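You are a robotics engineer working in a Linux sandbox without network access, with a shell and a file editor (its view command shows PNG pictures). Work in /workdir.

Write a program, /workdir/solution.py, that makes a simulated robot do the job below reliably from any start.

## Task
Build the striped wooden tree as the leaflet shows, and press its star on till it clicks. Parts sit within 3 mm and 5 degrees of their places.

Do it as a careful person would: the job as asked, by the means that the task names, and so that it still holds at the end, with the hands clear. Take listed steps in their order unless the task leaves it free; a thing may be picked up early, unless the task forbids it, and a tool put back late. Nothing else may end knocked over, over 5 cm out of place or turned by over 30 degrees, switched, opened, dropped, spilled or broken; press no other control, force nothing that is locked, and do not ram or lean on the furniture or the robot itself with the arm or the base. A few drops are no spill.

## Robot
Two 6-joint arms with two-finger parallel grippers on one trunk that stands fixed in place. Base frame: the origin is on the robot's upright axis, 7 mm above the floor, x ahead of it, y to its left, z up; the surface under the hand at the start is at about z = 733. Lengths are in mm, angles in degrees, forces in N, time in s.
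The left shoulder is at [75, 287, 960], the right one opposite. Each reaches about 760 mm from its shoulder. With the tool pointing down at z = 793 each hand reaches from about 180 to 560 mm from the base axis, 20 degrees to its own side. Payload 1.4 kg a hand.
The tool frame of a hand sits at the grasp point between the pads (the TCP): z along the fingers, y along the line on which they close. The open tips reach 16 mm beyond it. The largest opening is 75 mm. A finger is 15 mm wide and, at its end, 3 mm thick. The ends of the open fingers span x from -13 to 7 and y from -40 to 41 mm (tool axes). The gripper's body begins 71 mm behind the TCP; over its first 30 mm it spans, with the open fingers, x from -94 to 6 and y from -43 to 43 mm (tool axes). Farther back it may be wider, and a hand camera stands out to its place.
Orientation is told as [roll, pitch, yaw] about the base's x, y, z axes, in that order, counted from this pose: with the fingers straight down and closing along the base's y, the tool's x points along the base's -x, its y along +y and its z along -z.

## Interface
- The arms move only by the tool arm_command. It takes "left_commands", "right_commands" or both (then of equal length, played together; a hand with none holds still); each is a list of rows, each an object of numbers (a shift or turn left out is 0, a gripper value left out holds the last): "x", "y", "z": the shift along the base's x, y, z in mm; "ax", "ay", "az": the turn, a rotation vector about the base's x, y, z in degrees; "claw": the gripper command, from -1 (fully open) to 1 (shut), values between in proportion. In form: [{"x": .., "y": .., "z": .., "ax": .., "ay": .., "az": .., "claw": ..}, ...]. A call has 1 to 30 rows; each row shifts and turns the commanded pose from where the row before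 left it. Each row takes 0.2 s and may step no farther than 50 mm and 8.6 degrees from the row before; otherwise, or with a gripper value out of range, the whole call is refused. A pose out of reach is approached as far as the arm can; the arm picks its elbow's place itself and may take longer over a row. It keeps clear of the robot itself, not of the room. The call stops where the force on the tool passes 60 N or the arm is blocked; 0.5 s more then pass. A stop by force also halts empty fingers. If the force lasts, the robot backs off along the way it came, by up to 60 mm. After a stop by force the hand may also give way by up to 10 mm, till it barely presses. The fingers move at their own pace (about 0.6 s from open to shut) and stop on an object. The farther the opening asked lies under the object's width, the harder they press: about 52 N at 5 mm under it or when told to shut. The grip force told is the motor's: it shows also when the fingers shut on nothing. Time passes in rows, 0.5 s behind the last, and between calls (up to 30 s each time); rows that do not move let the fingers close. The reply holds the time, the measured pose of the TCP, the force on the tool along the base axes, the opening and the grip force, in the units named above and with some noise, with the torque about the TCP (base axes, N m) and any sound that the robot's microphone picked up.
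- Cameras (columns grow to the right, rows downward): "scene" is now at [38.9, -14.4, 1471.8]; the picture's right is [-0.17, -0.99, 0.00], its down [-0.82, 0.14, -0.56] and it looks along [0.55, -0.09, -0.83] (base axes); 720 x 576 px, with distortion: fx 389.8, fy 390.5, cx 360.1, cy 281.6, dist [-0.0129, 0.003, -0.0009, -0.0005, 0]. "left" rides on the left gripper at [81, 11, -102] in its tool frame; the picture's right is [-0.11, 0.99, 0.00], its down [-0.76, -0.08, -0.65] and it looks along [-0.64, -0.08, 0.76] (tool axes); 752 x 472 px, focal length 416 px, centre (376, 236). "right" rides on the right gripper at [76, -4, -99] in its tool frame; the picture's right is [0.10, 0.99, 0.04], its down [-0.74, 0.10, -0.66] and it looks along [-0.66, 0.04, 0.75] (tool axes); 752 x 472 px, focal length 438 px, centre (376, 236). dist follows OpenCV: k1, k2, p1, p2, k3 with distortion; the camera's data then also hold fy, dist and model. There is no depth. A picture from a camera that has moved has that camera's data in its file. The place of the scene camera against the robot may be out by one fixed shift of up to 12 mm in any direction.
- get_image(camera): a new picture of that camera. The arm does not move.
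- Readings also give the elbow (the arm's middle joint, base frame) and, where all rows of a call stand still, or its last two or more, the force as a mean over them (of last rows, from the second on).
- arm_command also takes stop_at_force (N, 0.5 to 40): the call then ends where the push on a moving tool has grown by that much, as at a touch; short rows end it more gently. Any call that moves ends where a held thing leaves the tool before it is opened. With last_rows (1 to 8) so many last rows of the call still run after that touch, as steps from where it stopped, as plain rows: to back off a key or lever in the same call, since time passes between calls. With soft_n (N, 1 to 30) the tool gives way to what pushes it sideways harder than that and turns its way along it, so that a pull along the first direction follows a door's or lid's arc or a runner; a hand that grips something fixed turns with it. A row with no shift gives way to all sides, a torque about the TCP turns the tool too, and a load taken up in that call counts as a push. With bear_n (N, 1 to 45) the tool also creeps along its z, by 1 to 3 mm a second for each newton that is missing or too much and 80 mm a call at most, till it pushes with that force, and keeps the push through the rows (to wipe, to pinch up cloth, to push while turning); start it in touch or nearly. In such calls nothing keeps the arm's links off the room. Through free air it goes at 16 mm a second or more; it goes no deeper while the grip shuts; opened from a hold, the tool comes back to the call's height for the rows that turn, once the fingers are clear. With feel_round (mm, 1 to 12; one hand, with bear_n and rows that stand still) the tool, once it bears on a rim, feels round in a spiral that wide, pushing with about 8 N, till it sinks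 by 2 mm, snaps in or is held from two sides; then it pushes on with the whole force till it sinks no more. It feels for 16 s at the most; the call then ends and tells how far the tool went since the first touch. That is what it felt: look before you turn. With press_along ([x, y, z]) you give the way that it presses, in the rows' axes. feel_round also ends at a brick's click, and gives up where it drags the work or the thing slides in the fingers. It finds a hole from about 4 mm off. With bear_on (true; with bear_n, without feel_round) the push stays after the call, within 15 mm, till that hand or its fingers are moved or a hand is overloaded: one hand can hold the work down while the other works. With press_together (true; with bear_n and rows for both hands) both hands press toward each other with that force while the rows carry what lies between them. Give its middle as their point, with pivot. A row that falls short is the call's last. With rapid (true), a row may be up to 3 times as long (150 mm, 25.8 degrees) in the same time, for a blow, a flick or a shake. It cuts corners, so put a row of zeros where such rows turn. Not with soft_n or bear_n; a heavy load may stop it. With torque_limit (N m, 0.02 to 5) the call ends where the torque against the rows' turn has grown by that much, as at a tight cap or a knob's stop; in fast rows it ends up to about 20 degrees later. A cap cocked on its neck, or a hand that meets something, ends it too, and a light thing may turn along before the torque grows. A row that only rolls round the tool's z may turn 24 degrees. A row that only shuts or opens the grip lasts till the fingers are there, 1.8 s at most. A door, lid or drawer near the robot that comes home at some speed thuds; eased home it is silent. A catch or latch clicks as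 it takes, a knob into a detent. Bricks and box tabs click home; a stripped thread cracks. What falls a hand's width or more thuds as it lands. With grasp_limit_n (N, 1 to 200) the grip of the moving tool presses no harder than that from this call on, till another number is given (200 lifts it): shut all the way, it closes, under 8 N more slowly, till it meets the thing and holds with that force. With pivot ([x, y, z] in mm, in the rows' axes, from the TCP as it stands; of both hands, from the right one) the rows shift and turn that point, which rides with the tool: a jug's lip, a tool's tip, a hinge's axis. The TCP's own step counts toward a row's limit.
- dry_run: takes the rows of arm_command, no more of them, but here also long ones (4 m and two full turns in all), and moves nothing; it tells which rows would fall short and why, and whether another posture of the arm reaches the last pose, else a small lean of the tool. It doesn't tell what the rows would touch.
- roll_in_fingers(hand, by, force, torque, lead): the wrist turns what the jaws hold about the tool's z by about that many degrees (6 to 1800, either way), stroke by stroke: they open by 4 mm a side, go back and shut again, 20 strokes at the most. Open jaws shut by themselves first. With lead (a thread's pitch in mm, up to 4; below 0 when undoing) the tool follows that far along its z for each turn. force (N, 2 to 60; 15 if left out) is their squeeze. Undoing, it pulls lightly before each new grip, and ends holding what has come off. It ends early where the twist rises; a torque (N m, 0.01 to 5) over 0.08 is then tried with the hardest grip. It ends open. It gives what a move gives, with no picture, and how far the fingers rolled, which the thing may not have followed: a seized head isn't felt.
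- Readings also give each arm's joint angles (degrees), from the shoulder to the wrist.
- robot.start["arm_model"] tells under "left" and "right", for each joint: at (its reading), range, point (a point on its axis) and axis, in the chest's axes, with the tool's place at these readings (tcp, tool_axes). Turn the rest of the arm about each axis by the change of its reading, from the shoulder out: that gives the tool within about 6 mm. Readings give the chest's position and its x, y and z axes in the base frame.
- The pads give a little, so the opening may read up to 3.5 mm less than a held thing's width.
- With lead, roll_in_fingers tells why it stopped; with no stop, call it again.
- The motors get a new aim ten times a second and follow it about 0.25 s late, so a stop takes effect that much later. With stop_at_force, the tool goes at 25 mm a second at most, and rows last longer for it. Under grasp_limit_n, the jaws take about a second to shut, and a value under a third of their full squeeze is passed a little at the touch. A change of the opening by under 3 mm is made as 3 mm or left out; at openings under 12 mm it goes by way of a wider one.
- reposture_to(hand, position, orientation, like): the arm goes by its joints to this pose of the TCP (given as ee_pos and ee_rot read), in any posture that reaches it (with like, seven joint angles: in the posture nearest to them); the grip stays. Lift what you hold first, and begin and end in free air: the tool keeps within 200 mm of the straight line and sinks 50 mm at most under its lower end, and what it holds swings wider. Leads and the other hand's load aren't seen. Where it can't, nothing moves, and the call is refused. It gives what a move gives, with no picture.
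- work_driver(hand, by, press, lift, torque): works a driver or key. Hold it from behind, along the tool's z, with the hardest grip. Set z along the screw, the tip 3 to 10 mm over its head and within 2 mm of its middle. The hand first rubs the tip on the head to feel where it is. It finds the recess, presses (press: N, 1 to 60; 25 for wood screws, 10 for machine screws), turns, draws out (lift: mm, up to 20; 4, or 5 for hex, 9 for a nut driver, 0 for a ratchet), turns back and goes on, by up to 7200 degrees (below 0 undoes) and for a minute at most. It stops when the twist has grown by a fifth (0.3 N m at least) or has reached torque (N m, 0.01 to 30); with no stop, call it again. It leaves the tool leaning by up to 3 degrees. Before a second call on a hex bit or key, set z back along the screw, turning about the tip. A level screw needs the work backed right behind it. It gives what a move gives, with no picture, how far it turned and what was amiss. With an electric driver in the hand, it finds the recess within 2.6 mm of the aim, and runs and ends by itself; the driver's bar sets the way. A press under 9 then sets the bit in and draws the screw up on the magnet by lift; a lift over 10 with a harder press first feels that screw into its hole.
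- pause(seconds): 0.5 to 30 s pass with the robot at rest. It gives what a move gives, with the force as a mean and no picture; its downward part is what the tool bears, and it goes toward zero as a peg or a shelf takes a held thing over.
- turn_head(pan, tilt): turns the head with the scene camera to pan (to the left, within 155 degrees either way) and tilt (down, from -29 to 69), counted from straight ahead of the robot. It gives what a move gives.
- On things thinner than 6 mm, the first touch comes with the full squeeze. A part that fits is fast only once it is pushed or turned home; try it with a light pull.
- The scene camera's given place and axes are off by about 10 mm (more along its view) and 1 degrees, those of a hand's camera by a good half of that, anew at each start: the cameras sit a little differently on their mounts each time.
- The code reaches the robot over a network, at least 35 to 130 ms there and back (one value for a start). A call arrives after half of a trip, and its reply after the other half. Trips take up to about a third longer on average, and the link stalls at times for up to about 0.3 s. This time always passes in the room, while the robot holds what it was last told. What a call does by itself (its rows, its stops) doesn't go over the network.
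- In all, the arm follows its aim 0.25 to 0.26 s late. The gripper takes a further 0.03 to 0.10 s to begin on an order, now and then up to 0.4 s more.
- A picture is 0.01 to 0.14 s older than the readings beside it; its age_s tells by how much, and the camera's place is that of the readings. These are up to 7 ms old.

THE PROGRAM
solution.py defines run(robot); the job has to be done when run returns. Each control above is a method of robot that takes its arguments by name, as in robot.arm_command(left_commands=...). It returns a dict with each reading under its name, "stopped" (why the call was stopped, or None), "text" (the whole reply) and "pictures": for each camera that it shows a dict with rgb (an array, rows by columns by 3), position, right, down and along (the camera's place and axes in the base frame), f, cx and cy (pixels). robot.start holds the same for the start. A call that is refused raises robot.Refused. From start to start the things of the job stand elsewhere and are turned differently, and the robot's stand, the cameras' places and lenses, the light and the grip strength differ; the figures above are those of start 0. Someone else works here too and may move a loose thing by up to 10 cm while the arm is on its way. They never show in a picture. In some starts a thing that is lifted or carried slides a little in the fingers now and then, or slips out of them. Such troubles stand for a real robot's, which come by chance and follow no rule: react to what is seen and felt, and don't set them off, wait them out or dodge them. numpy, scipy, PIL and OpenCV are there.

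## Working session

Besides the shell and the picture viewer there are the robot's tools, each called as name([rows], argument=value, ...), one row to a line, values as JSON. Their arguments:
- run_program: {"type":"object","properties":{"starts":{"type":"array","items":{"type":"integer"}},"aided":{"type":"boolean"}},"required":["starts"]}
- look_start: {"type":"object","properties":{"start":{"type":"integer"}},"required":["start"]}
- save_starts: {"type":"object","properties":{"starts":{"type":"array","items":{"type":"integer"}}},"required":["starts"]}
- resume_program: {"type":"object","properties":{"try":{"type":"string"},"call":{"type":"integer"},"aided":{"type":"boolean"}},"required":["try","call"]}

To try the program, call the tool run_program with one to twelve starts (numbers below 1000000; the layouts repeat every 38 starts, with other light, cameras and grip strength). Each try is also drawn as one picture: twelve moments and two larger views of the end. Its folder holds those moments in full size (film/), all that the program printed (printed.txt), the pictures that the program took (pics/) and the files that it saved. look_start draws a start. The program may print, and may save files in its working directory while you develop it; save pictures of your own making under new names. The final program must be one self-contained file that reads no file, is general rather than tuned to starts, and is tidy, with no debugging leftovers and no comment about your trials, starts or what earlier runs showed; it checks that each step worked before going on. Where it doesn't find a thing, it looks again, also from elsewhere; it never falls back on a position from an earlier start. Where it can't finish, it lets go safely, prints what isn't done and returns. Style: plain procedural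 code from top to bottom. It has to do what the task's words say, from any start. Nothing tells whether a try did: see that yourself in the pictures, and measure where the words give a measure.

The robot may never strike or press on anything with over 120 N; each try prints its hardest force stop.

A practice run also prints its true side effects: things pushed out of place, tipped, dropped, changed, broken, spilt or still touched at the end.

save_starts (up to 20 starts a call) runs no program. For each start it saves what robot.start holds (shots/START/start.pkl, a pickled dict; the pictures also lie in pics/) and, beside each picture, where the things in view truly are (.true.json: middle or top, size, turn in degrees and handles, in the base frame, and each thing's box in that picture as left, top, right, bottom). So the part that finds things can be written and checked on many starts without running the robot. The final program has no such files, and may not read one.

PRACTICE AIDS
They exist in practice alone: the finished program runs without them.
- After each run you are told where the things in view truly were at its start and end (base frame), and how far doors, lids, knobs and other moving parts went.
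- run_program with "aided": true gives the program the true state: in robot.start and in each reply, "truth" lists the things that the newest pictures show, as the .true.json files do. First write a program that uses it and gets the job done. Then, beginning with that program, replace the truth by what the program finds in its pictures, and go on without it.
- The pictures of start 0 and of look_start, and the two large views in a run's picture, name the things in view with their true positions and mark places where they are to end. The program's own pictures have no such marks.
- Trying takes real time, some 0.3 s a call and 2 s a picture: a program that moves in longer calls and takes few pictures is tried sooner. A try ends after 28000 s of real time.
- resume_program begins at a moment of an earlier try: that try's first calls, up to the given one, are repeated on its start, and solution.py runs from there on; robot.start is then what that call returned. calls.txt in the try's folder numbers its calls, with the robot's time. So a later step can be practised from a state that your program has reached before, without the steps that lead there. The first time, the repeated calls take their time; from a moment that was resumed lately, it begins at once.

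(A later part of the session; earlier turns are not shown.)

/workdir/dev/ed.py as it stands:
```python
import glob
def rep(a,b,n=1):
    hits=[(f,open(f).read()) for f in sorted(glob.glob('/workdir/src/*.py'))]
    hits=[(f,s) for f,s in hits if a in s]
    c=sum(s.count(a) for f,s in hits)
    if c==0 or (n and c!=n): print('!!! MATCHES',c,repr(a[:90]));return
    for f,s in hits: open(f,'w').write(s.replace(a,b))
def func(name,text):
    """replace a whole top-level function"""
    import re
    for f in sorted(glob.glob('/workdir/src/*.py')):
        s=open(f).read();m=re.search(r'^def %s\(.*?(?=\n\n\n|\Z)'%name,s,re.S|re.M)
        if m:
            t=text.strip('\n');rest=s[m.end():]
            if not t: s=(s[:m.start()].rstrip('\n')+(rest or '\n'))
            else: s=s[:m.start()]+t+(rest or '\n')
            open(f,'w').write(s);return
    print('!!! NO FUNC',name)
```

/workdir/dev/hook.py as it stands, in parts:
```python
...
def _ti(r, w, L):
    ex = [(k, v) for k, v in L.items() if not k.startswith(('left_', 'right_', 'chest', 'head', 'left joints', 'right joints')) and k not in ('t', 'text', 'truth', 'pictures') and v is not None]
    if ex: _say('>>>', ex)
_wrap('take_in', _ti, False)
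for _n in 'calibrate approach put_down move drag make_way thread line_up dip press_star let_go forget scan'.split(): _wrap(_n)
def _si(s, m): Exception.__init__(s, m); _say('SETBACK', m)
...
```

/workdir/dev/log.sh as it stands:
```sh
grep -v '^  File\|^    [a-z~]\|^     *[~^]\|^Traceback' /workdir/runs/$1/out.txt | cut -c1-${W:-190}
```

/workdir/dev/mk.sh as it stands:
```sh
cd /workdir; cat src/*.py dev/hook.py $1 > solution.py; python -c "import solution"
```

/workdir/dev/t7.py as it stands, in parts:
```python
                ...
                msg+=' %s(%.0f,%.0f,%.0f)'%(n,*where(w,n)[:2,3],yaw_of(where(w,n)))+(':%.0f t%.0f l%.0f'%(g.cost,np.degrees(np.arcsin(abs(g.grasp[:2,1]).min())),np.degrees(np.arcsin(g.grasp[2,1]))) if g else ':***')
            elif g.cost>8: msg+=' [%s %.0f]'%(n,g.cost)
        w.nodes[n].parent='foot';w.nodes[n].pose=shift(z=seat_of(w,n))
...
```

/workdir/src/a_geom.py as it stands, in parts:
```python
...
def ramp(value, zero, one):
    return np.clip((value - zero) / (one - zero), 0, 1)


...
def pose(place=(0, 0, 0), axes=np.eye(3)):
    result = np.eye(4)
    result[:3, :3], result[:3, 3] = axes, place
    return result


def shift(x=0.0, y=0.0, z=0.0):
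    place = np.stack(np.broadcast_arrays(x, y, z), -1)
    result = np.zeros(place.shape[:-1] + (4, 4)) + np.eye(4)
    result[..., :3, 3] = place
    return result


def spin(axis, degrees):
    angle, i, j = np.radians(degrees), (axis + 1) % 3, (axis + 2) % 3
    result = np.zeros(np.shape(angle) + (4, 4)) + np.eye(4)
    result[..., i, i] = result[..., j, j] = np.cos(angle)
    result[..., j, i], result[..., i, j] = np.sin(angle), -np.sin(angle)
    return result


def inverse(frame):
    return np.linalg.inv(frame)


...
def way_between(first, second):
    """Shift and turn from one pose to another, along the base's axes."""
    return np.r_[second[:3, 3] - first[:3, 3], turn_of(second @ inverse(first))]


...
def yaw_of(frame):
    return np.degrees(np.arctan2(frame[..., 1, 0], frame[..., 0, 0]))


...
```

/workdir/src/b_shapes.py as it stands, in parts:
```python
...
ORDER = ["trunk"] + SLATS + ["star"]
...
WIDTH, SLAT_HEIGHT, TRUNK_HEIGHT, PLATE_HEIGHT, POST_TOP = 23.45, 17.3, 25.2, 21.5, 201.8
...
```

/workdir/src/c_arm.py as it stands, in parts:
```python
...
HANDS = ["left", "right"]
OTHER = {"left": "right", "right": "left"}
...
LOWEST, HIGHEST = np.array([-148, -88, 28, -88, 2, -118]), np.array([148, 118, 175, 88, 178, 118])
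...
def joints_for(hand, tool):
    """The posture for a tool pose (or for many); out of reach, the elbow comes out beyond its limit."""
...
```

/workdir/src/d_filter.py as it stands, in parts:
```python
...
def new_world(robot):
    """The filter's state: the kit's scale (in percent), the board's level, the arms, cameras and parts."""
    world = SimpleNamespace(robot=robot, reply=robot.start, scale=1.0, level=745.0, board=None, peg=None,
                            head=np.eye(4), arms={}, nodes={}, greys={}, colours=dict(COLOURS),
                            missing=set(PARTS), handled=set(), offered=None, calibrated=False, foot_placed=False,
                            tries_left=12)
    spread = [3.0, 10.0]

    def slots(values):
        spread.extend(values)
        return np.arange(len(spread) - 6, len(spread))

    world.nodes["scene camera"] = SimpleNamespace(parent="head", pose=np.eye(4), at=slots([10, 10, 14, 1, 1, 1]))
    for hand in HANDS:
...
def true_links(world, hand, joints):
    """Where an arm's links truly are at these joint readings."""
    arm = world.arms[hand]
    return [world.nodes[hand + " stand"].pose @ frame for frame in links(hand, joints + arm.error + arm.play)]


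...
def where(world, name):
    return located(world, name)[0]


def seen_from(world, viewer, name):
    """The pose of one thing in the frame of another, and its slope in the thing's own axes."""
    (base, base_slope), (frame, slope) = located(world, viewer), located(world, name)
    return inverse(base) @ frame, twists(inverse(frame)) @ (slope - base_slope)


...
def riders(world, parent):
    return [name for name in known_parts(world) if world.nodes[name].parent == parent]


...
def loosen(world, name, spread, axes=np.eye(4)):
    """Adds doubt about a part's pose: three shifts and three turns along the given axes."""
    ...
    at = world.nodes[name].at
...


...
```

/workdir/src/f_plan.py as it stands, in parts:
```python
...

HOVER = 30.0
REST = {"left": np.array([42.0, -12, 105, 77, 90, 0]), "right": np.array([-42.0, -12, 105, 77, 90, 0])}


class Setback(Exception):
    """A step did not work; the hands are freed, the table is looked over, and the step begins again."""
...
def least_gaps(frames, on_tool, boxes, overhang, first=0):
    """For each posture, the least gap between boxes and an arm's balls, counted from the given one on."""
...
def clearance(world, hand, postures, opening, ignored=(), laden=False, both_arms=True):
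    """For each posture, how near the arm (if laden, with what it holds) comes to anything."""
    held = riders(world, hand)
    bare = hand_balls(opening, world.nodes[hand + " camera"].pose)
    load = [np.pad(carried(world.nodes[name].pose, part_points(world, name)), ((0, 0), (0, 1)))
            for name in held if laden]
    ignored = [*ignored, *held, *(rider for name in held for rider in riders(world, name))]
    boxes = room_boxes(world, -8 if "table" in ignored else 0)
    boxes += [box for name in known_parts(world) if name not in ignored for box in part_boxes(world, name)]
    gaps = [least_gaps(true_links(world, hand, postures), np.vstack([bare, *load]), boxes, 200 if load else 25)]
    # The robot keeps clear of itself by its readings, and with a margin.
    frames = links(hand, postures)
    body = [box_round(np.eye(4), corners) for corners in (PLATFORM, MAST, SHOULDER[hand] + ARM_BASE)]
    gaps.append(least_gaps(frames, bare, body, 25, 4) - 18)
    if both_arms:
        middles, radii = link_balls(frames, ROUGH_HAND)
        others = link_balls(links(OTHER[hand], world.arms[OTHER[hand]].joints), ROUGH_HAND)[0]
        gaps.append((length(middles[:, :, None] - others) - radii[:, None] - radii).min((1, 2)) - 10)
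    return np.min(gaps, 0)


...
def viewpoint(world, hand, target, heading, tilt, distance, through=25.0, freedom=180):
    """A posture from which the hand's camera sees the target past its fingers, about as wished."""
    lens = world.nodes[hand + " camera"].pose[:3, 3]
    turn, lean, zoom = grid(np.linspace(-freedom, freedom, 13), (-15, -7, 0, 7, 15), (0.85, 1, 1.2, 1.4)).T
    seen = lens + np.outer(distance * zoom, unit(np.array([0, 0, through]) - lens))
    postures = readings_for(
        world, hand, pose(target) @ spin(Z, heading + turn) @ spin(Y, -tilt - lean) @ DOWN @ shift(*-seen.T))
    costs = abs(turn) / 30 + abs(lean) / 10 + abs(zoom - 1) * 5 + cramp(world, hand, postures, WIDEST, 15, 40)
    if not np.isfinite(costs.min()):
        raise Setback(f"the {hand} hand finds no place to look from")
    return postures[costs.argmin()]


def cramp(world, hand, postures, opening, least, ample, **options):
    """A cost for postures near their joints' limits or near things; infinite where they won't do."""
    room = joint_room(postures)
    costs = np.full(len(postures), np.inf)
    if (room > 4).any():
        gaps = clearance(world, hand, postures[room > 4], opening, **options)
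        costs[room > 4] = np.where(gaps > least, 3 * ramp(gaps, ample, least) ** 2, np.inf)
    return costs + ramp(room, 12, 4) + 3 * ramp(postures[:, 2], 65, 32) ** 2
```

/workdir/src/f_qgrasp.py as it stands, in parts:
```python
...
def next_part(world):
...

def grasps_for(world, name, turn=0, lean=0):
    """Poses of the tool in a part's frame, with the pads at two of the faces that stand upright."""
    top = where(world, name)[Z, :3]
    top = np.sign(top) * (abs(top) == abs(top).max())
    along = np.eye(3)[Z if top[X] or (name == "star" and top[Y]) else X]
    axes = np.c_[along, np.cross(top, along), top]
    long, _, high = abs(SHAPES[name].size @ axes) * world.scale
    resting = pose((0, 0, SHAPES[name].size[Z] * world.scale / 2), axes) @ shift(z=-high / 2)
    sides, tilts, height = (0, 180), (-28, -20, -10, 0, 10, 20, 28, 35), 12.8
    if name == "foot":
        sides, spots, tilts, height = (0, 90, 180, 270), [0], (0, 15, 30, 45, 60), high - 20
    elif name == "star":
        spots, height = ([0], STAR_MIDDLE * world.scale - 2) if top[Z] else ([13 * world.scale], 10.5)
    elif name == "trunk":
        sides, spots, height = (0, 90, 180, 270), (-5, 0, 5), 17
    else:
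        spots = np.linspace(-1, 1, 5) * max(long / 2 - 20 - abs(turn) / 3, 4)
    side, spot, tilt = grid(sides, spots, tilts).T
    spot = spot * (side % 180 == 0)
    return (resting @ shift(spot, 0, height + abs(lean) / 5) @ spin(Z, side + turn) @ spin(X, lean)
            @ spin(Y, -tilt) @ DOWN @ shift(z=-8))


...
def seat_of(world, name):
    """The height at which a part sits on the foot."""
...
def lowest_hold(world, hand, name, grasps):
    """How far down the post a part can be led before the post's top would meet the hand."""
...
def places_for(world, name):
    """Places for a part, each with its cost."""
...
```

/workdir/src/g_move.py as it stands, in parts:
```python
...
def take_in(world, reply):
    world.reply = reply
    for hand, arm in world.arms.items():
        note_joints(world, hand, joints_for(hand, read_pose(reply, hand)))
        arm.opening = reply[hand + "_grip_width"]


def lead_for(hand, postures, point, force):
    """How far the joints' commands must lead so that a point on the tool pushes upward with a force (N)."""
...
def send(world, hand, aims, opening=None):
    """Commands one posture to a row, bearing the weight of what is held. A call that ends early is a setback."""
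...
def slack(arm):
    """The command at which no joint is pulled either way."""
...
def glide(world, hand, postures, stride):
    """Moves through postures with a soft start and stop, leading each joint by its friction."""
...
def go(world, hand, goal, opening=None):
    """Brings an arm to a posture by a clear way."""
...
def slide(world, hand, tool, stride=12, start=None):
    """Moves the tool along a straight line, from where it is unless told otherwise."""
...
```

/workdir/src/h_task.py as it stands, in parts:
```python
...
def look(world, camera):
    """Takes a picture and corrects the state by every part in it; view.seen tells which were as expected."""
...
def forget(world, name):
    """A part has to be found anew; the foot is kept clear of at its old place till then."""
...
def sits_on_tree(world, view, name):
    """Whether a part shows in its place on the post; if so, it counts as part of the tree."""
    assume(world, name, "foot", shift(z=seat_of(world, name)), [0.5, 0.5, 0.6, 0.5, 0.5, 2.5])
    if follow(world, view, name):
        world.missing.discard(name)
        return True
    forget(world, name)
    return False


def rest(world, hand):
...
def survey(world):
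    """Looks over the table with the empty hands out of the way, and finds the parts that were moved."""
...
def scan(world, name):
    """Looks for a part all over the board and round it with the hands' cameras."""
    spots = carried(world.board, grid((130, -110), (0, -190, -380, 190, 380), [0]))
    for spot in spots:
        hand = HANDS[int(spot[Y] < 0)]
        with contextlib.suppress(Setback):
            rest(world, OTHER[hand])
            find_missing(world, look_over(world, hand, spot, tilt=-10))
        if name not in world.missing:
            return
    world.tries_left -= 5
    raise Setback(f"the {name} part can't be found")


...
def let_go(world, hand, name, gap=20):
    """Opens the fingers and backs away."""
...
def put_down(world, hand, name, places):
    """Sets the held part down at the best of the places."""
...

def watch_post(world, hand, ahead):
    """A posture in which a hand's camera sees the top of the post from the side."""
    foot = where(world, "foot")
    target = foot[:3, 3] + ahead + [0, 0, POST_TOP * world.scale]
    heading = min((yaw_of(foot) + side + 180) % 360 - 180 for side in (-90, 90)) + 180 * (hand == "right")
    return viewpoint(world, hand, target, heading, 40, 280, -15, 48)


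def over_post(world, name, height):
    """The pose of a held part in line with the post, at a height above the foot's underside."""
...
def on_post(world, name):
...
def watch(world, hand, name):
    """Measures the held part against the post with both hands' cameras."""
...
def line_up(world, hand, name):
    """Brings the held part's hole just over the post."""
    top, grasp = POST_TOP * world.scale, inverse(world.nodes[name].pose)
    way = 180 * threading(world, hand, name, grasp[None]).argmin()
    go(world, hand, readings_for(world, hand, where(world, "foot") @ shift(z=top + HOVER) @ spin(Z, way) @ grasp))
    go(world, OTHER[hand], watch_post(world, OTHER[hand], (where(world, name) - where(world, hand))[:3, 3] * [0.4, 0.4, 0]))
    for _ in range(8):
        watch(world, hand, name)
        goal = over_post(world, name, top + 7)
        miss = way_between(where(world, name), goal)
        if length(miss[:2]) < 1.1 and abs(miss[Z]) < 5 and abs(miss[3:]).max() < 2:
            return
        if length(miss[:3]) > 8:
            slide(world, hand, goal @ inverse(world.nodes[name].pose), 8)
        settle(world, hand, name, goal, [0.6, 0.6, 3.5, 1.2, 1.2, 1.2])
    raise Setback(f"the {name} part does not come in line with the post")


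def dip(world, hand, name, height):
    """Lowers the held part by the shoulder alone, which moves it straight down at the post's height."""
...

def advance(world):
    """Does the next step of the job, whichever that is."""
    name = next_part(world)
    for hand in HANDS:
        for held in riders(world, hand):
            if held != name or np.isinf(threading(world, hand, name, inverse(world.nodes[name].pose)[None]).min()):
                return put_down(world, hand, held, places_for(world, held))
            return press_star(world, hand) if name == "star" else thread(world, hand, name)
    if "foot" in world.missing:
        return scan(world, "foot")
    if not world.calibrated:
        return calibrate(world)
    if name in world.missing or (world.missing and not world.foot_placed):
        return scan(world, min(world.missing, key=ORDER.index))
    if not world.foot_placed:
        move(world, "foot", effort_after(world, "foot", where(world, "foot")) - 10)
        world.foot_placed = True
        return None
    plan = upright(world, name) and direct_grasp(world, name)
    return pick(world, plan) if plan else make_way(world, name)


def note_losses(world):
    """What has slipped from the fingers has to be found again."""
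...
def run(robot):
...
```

```bash
cd /workdir; for s in 14 20 6; do echo == $s $(ls runs/021_start$s/pics/*.png | wc -l) pics; sh dev/log.sh 021_start$s | grep 'SETB\|>>>\|Error\|move\|drag\|scan\|SITS' | uniq -f2 | head -20; done; ls -l --time-style=full-iso runs/021_start*/out.txt runs/021_start*/solution.py; sh dev/log.sh 021_start14 | sed -n '/press_star/,$p' | grep -v 'look left' | head -50 | cut -c1-160
```

```text
== 14 220 pics
  31    55 move foot
 466   764  >>> [('heard', 'snap')]
 496   782  >>> [('stopped', 'stopped in row 3 (right hand): the arm was blocked; the commanded pose is now the measured one'), ('stops so far', 1), ('stopped in row 3 (right hand)', 'the ar
 496   782  SETBACK the right arm was stopped: stopped in row 3 (right hand): the arm was blocked; the commanded pose is now the measured one
 497   784  >>> [('stops so far', 1)]
 498   789 >>> [('stops so far', 1)]
 500   791   >>> [('stops so far', 1)]
 503   796   SETBACK the foot is not where it was
 504   799  >>> [('stops so far', 1)]
 505   804 >>> [('stops so far', 1)]
 507   806   >>> [('stops so far', 1)]
 510   811   SETBACK the foot is not where it was
 511   814  >>> [('stops so far', 1)]
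 512   819 >>> [('stops so far', 1)]
 514   820   >>> [('stops so far', 1)]
 517   826   SETBACK the foot is not where it was
 518   828  >>> [('stops so far', 1)]
 519   833 >>> [('stops so far', 1)]
 521   835   >>> [('stops so far', 1)]
 524   840   SETBACK the foot is not where it was
== 20 73 pics
  31    56 move foot
  90   167    >>> [('heard', 'thud')]
 181   333  SETBACK the right hand finds no place to look from
== 6 3 pics
   2     6 >>> [('right hand out of reach, approached as far as the arm can', 'row 5 (row 5: joint 4 at its end (1 is at the shoulder); short by 10.0 mm and 0.0 degrees)')]
   2     6 SETBACK the right arm was stopped: out of reach
-rw-r--r-- 1 agent agent 33221 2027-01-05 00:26:23.252210172 +0000 runs/021_start14/out.txt
-rw-r--r-- 1 agent agent 87147 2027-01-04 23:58:06.127789578 +0000 runs/021_start14/solution.py
-rw-r--r-- 1 agent agent  8153 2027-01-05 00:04:05.840153762 +0000 runs/021_start20/out.txt
-rw-r--r-- 1 agent agent 87147 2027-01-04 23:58:13.413227008 +0000 runs/021_start20/solution.py
-rw-r--r-- 1 agent agent   929 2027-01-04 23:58:11.512290959 +0000 runs/021_start6/out.txt
-rw-r--r-- 1 agent agent 87147 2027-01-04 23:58:07.256551115 +0000 runs/021_start6/solution.py
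 441   736 press_star right
 441   736  line_up right star
 445   749   look right 4 star:0.91/1 inhand [-3.9 -0.2 42.2] post [-3.6  1.1 28.   0.2  0.8 -0. ]
 447   752   slid [ 0.7 -0.1 -4.2 -0.1  0.2 -0.1] F [2.2, 1.7, 1.5]
 448   753   settled star True [ 0.5 -0.1  2.   0.4 -0.5  0. ]
 449   753   look right 4 star:0.78/0 inhand [-3.4 -0.2 42. ] post [ 0.4 -0.   8.3  0.3 -0.2 -0.4]
 450   753  dip right star
 452   755  look right 5 star:0.78/0 inhand [-3.5 -0.2 42.1] post [ -1.8  -0.4 -10.2  -1.4   1.9  -0.2]
3 [1.2, 1.5, 2.4] [ 0.   0.2  0.4 -0.  -0.1  0. ]
 455   756  look right 5 star:0.76/0 inhand [-3.5 -0.2 42.1] post [ -1.3  -0.2 -10.9  -1.5   1.9  -0.1]
6 [0.6, -0.1, 2.4] [ 0.1  0.3  0.4  0.1 -0.1  0. ]
 458   758  look right 5 star:0.76/1 inhand [-3.4 -0.2 42.1] post [ -1.3  -0.1 -11.2  -1.5   1.9  -0.2]
9 [-0.1, -0.1, 5.5] [ 0.   0.4  0.3  0.2 -0.2 -0.1]
 461   760  look right 5 star:0.78/0 inhand [-3.5 -0.1 42.1] post [ -1.4  -0.  -11.3  -1.5   2.   -0.2]
12 [0.5, 0.6, 9.7] [ 0.   0.4  0.6  0.  -0.2 -0.1]
 464   762  look right 5 star:0.74/0 inhand [-3.4 -0.2 42.1] post [ -1.    0.1 -12.3  -1.5   2.   -0.2]
 466   764  >>> [('heard', 'snap')]
15 [-0.2, -0.5, 12.4] [ 0.   0.5  0.6  0.2 -0.2 -0.1]
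 467   764  look right 5 star:0.76/0 inhand [-3.4 -0.1 42. ] post [ -0.7   0.5 -13.   -1.6   2.1  -0.1]
18 [1.1, -0.1, 16.8] [ 0.1  0.4  0.7  0.3 -0.2 -0.1]
 470   766  look right 5 star:0.77/0 inhand [-3.5 -0.2 42. ] post [ -0.8   0.5 -12.6  -1.6   2.   -0.2]
21 [0.6, -0.5, 18.9] [ 0.1  0.5  0.8  0.4 -0.2 -0.2]
 473   767  look right 5 star:0.77/0 inhand [-3.5 -0.2 42.1] post [ -0.6   0.6 -12.9  -1.6   2.   -0.1]
24 [0.6, -0.1, 20.2] [ 0.1  0.5  1.1  0.4 -0.2 -0.3]
 476   769  look right 5 star:0.77/0 inhand [-3.5 -0.2 42.1] post [  0.    0.9 -13.7  -1.7   2.1  -0. ]
27 [0.1, -0.1, 23.3] [ 0.1  1.1  1.1  0.5 -0.1 -0.2]
 479   771  look right 5 star:0.99/2 inhand [-4.8 -0.2 42.1] post [  2.9   1.6 -15.6  -1.7   1.6  -0.2]
30 [0.7, 0.2, 23.6] [ 0.1  1.1  1.1  0.5 -0.  -0.2]
 482   773  look right 5 star:0.98/0 inhand [-5.1 -0.2 42.2] post [  2.6   1.5 -15.   -1.5   1.5  -0.4]
33 [0.2, 0.2, 28.0] [ 0.1  1.2  1.2  0.6 -0.  -0.3]
 485   774  look right 5 star:0.98/0 inhand [-5.3 -0.2 42.3] post [  2.2   1.4 -14.4  -1.3   1.4  -0.4]
36 [0.8, -0.2, 29.5] [ 0.1  1.1  1.3  0.6 -0.  -0.3]
 488   776  look right 5 star:0.82/1 inhand [-3.6 -0.2 42. ] post [ -0.1   0.8 -13.3  -1.5   1.9  -0.3]
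39 [-0.2, 0.2, 33.0] [ 0.1  1.2  1.2  0.7  0.  -0.3]
 491   778  look right 5 star:0.80/0 inhand [-3.4 -0.2 42. ] post [ -0.7   0.7 -13.   -1.5   1.9  -0.2]
42 [0.5, 0.6, 35.2] [ 0.2  1.2  1.2  0.8  0.1 -0.2]
 494   780  look right 5 star:0.81/0 inhand [-3.4 -0.2 42. ] post [ -0.7   0.6 -12.9  -1.5   1.9  -0.2]
 496   782  >>> [('stopped', 'stopped in row 3 (right hand): the arm was blocked; the commanded pose is now the measured one'), ('stops so far', 1), ('stopped i
 496   782  SETBACK the right arm was stopped: stopped in row 3 (right hand): the arm was blocked; the commanded pose is now the measured one
the right arm was stopped: stopped in row 3 (right hand): the arm was blocked; the commanded pose is now the measured one
 497   784  >>> [('stops so far', 1)]
 497   784 fingers 0 13.3 49.6
 498   789 >>> [('stops so far', 1)]
 499   789 look scene 5  inhand [-3.1 -0.2 41.7] post [ 5.   6.   0.3  0.7 -0.5 -0.4]
 499   789 press_star right
 499   789  line_up right star
 500   791   >>> [('stops so far', 1)]
 501   796   >>> [('stops so far', 1)]
 502   796   look right 1 !teal:0.08/0 !blue:0.31/42 !purple:0.19/33 !red:0.04/0 !pink:0.35/47 star:0.65/1 !orange:0.04/0 !foot:0.24/13 !cream:0.10/0 inhand [-4
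 503   796   SETBACK the foot is not where it was
```

```bash
cd /workdir; sh dev/log.sh 021_start20 | sed -n '/^  8[4-9]\|^  9[0-2]/p'; cat > /tmp/p.py <<'EOF'
import sys,cProfile,pstats,time
sys.argv=['x','021_start14','470']
t=time.time();cProfile.run(open('/workdir/dev/replay.py').read(),'/tmp/prof');print(time.time()-t)
pstats.Stats('/tmp/prof').sort_stats('cumtime').print_stats(28)
EOF
python /tmp/p.py | cut -c1-120 | grep -v '^$' | head -36; cat > /tmp/q.py <<'EOF'
exec(open('/workdir/dev/replay.py').read())
print(seen_from(w,'foot','trunk')[0][2,3]-seat_of(w,'trunk'))
EOF
python /tmp/q.py 021_start20 89
```

```text
  87   161  look right 5 trunk:0.94/0 inhand [-9.7  0.2 21.4] post [ -0.6  -0.2 -10.   -1.6   1.6   0.2]
  88   161  look left 7 trunk:1.00/1 inhand [-9.6  0.1 21.4] post [ -0.5  -0.1 -10.   -1.7   1.4   0.1]
  89   166  slid [ 1.   0.3  4.8 -0.1 -0.5 -0.2] F [0.3, -0.5, 0.9]
  89   166  let_go right trunk
  90   167    >>> [('heard', 'thud')]
  90   167   fingers 43 42.6 0.1
  91   169   slid [-1.5  0.5 -6.1 -0.2  0.7  0.3] F [0.6, -1.4, -1.4]
  91   169  forget trunk
  92   169  look left 6  
51.994914293289185
Tue Jan  5 00:29:47 2027    /tmp/prof
         32025629 function calls (31912605 primitive calls) in 51.968 seconds
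   Ordered by: cumulative time
   List reduced from 2661 to 28 due to restriction <28>
   ncalls  tottime  percall  cumtime  percall filename:lineno(function)
    428/1    0.037    0.000   51.972   51.972 {built-in method builtins.exec}
        1    0.000    0.000   51.242   51.242 <string>:1755(run)
 2518/124    0.031    0.000   49.842    0.402 <string>:1787(g)
       22    0.000    0.000   43.983    1.999 <string>:1722(advance)
      167    0.008    0.000   36.960    0.221 <string>:1387(look)
     1832    0.011    0.000   29.897    0.016 <string>:853(follow)
     1851    0.130    0.000   25.955    0.014 <string>:820(fit_part)
        9    0.000    0.000   19.160    2.129 <string>:1683(thread)
       41    0.000    0.000   18.936    0.462 <string>:1647(watch)
       10    0.001    0.000   13.923    1.392 <string>:1655(line_up)
     1241    0.467    0.000   12.309    0.010 <string>:697(fit_edges)
       53    0.000    0.000   11.347    0.214 <string>:1549(check_hold)
       11    0.000    0.000    9.527    0.866 <string>:1523(pick)
145044/55077    0.625    0.000    9.051    0.000 <string>:328(located)
     1936    0.140    0.000    8.792    0.005 <string>:987(clearance)
     6384    0.046    0.000    7.904    0.001 {built-in method builtins.sum}
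     6067    0.020    0.000    7.877    0.001 <string>:827(sample)
     6067    0.978    0.000    7.858    0.001 <string>:631(edge_samples)
        1    0.000    0.000    7.797    7.797 <string>:1584(move)
       23    0.000    0.000    7.485    0.325 <string>:1447(survey)
   739617    7.452    0.000    7.452    0.000 {method 'reduce' of 'numpy.ufunc' objects}
      167    0.281    0.002    7.264    0.043 <string>:579(take_view)
       11    0.001    0.000    7.220    0.656 <string>:1500(approach)
      196    0.016    0.000    6.966    0.036 <string>:1153(best_grasp)
   153911    0.671    0.000    6.754    0.000 <string>:92(twists)
     2223    0.058    0.000    6.548    0.003 <string>:1059(cramp)
        1    0.000    0.000    6.499    6.499 <string>:1236(places_for)
96.85904481381964
```

```bash
cd /workdir && cat > /tmp/e.py <<'EOF'
exec(open('/workdir/dev/ed.py').read())
rep('(-28, -20, -10, 0, 10, 20, 28, 35), 12.8','(-28, -20, -10, 0, 10, 20, 28, 35, 41, 46), 12.8')
rep('''        sides, spots, height = (0, 90, 180, 270), (-5, 0, 5), 17
''','''        sides, spots, tilts, height = (0, 90, 180, 270), (-10, 0, 10), tilts + (50, 53), high - 4
''')
rep('''    spot = spot * (side % 180 == 0)
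    return (resting @ shift(spot, 0, height + abs(lean) / 5) @ spin(Z, side + turn) @ spin(X, lean)
''','''    spot = spot * np.where(side % 180, 0.5, np.cos(np.radians(side)))
    return (resting @ spin(Z, side) @ shift(spot, 0, height + abs(lean) / 5) @ spin(Z, turn) @ spin(X, lean)
''')
rep('''    gaps = [least_gaps(true_links(world, hand, postures), np.vstack([bare, *load]), boxes, 200 if load else 25)]
''','''    padded_camera = bare[-1] + [0, 0, 0, 8]
    gaps = [least_gaps(true_links(world, hand, postures), np.vstack([bare, padded_camera, *load]),
                       boxes, 200 if load else 25)]
''')
rep('''    return costs + ramp(room, 12, 4) + 3 * ramp(postures[:, 2], 65, 32) ** 2''',
'''    costs += world.dice.uniform(0, min(world.setbacks, 3), len(costs))  # after a setback, try it another way
    return costs + ramp(room, 12, 4) + 3 * ramp(postures[:, 2], 65, 32) ** 2''')
rep('''(-15, -7, 0, 7, 15), (0.85, 1, 1.2, 1.4)).T''','''(-25, -15, -7, 0, 7, 15, 25), (0.85, 1, 1.2, 1.4, 1.7)).T''')
rep('''calibrated=False, foot_placed=False,
                            tries_left=12)''','''calibrated=False, stand=None,
                            clicked=False, setbacks=0, dice=np.random.default_rng(0))''')
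rep('    world.tries_left -= 5\n    raise','    world.setbacks += 2\n    raise')
rep('        world.tries_left -= 5\n','')
rep('''    world.reply = reply
''','''    world.reply = reply
    world.clicked |= world.offered == "star" and any(sound in str(reply.get("heard")) for sound in ("snap", "click"))
''')
rep('[0.5, 0.5, 0.6, 0.5, 0.5, 2.5])','[0.5, 0.5, 1, 0.7, 0.7, 2.5])')
func('thread','''
def press_home(world, hand):
    """Pushes the star straight down, harder and harder till it has clicked, and eases off again."""
    arm = world.arms[hand]
    start, force = slack(arm), 0
    lead = lead_for(hand, arm.joints + arm.error, world.nodes["star"].pose[:3, 3], -1)
    while force < HARDEST_PUSH:
        home = world.clicked
        send(world, hand, start + np.outer(force + np.arange(1, 7), lead))
        force += 6
        if home:
            break
    send(world, hand, slack(arm) + np.outer(np.linspace(force, 0, 8), lead))
    if not world.clicked:
        raise Setback("the star did not click")


def thread(world, hand, name):
    """Leads the held part onto the post and down it as far as the hand can follow; the star is pressed home."""
    world.offered = name
    if on_post(world, name):
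        go(world, OTHER[hand], watch_post(world, hand, name))
    else:
        line_up(world, hand, name)
    dip(world, hand, name, POST_TOP * world.scale - 10)
    watch(world, hand, name)
    if not on_post(world, name):
        raise Setback(f"the {name} part did not go onto the post")
    if name == "star":
        press_home(world, hand)
    else:
        grasp = inverse(world.nodes[name].pose)
        slide(world, hand, over_post(world, name, lowest_hold(world, hand, name, grasp) + 1) @ grasp, 10)
    let_go(world, hand, name)
    forget(world, name)
    loosen(world, "foot", [3, 3, 0.1, 0, 0, 3])
    if not any(sits_on_tree(world, look(world, camera), name) for camera in (OTHER[hand], hand)):
        raise Setback(f"the {name} part does not show in its place")
''')
func('press_star','')
func('watch_post','''
def watch_post(world, hand, name):
    """A posture in which the other hand's camera sees the held part and the top of the post from the side."""
    foot = where(world, "foot")
    ahead = (where(world, name) - where(world, hand))[:3, 3] * [0.4, 0.4, 0]
    heading = (yaw_of(foot) + 90) % 180 - 180 * (hand == "right")
    return viewpoint(world, OTHER[hand], foot[:3, 3] + ahead + [0, 0, POST_TOP * world.scale], heading, 40, 280, -15, 48)
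''')
rep('''watch_post(world, OTHER[hand], (where(world, name) - where(world, hand))[:3, 3] * [0.4, 0.4, 0]))''','watch_post(world, hand, name))')
rep('HOVER = 30.0\n','HOVER = 30.0\nHARDEST_PUSH = 42\n')
rep('''(world.missing and not world.foot_placed)''','(world.missing and world.stand is None and not world.setbacks)')
rep('''    if not world.foot_placed:
''','''    if world.stand is None or abs(way_between(world.stand, where(world, "foot"))[:2]).max() > 35:
''')
rep('''        world.foot_placed = True
''','''        world.stand = where(world, "foot")
''')
func('run','''
def raise_arms(world):
    for hand in HANDS:
        raised = joints_for(hand, shift(z=50) @ world.arms[hand].aim)
        glide(world, hand, [np.clip(raised, LOWEST + 4, HIGHEST - 4), REST[hand]], 50)


def add_part(world, name):
    """Works till a part is on the tree, and tells whether it is."""
    world.setbacks = steps = 0
    while steps < 20 and world.setbacks < 8:
        steps += 1
        try:
            if world.board is None:
                raise_arms(world)
            if world.setbacks:
                note_losses(world)
            if world.setbacks or not any(riders(world, hand) for hand in HANDS):
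                survey(world)
            if next_part(world) == name:
                advance(world, name)
        except (Setback, world.robot.Refused) as setback:
            print(f"Trying again: {setback}")
            world.setbacks += 1
        if next_part(world) != name:
            return True
    return False


def stand_clear(world):
    """Sets down what is still held and takes the hands away."""
    for hand in HANDS:
        for name in riders(world, hand):
            with contextlib.suppress(Setback):
                if not on_post(world, name) or name == "foot":
                    put_down(world, hand, name, places_for(world, name))
        with contextlib.suppress(Setback):
            for name in riders(world, hand):
                let_go(world, hand, name)
            rest(world, hand)


def run(robot):
    world = new_world(robot)
    finished = all(add_part(world, name) for name in ORDER)
    if world.board is not None:
        stand_clear(world)
    if finished:
        print("The tree is built and its star has clicked on.")
    else:
        print("Not done; not on the tree:", ", ".join(ORDER[ORDER.index(next_part(world)):]))
''')
rep('''def advance(world):
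    """Does the next step of the job, whichever that is."""
    name = next_part(world)
''','''def advance(world, name):
    """Does the next step toward getting a part onto the tree, whichever that is."""
''')
EOF
python /tmp/e.py; sed -i "s/press_star let_go/press_home let_go/; s/and k not in ('t', /and not k.startswith('stopped ') and k not in ('stops so far', 't', /" dev/hook.py; sh dev/mk.sh
sed -i "s/            elif g.cost>8: msg+=' \[%s %.0f\]'%(n,g.cost)/            elif (fall:=lowest_hold(w,g.hand,n,g.grasp)-seat_of(w,n))>30 or n=='trunk': msg+=' [%s t%.0f f%.0f]'%(n,np.degrees(np.arcsin(-g.grasp[2,0])),fall)/" dev/t7.py
export OMP_NUM_THREADS=1; (python dev/t7.py $(seq 0 18) > /tmp/a.txt 2>&1 &  python dev/t7.py $(seq 19 37) > /tmp/b.txt 2>&1; wait); cat /tmp/a.txt /tmp/b.txt
```

```text
 0 now  24 ->  9 (510,-30,180)g46 [trunk t53 f0] 6s
 1 now  28 stay [trunk t-28 f32] orange(207,100,-84):6 t18 l0 14s
 2 now  57 -> 30 (530,-20,168)g18 [trunk t50 f52] [green t35 f40] red(630,-274,106):4 t18 l0 8s
 3 now  25 ->  4 (440, 90, 36)g18 [trunk t-28 f28] 7s
 4 now  77 -> 32 (420,120,-168)g10 [trunk t28 f86] teal(623,-307,-105):4 t18 l0 9s
 5 now  53 -> 22 (460,  0,-24)g23 [trunk t28 f91] [green t46 f55] 7s
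 6 now  75 -> 41 (360, 80,180)g33 [trunk t46 f66] [green t20 f52] pink(195,-133,-105):18 t0 l-20 27s
 7 now  31 -> 10 (410, 50,  0)g28 [trunk t-28 f32] [teal t20 f40] 9s
 8 now 137 ->  4 (390, 50,  0)g36 [trunk t50 f47] 7s
 9 now  54 ->  6 (410, 60, 36)g27 [trunk t-28 f35] 9s
10 now  31 -> 30 (410,-60,  0)g48 [trunk t46 f62] red(211,-372,-88):7 t35 l0 [teal t20 f39] 14s
11 now  22 ->  8 (410,-90,  0)g54 [trunk t-20 f49] 7s
12 now  46 -> 29 (380,120, 36)g39 [trunk t-10 f40] blue(206,199,78):6 t18 l0 13s
13 now  28 -> 13 (420, 60,-144)g33 [trunk t53 f0] 9s
14 now  23 ->  3 (470, 20,  0)g36 [trunk t53 f0] 6s
15 now  56 -> 27 (530,120,-24)g37 [trunk t50 f53] pink(485,-340,-113):2 t0 l0 9s
16 now  64 -> 25 (450,  0,180)g20 [trunk t53 f0] green(611,-134,-85):6 t18 l0 [red t28 f37] 8s
17 now  22 ->  7 (460, 70, 36)g18 [trunk t-28 f29] 8s
18 now  32 -> 30 (420,-70,144)g50 [trunk t-20 f33] blue(203,-78,-94):9 t35 l0 16s
19 now  10 ->  6 (430, 60,  0)g38 [trunk t-28 f36] [red t28 f40] 8s
20 now  95 -> 51 (480, 40,  0)g25 [trunk t53 f0] [red t28 f38] cream(461,250,124):3 t0 l0 pink(714,-150,-28):8 t35 l0 13s
21 now  66 -> 26 (480,  0,  0)g21 [trunk t50 f51] teal(610,-290,77):8 t18 l0 9s
22 now  61 -> 18 (480, 60, 36)g18 [trunk t53 f0] [red t41 f45] 7s
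23 now 143 -> 25 (480, 50,-144)g17 [trunk t46 f65] [red t35 f31] [teal t46 f63] 8s
24 now  63 -> 15 (440,-80,-36)g41 [trunk t50 f56] 13s
26 now  41 ->  8 (530,-70,180)g44 [trunk t53 f0] [red t20 f57] 7s
27 now  41 -> 12 (370,-10,168)g13 [trunk t35 f73] [green t35 f42] [teal t10 f33] 10s
28 now 139 -> 19 (440,100,-144)g23 [trunk t28 f90] [red t35 f48] 8s
29 now  22 ->  7 (390, 20,-168)g47 [trunk t50 f55] 7s
30 now  53 -> 15 (430,120,-144)g22 [trunk t46 f60] [green t41 f59] [teal t46 f43] 6s
31 now  52 ->  9 (400,  0,180)g12 [trunk t50 f55] 8s
32 now  46 -> 42 (410,-40,-36)g36 [trunk t-20 f38] [green t46 f54] teal(226,-153,75):9 t35 l0 13s
33 now 153 -> 28 (530,-60,-12)g22 [trunk t53 f0] teal(440,-253,-70):0 t0 l0 11s
34 now  74 -> 30 (310,-120,180)g23 [trunk t-28 f37] [green t10 f35] orange(213,294,94):6 t18 l0 11s
35 now 143 -> 12 (410, 30,-168)g21 [trunk t46 f63] [green t41 f39] 9s
36 now  23 ->  7 (490, 30,  0)g38 [trunk t50 f53] 9s
37 now  38 ->  8 (430,  0,180)g40 [trunk t35 f87] 7s
```

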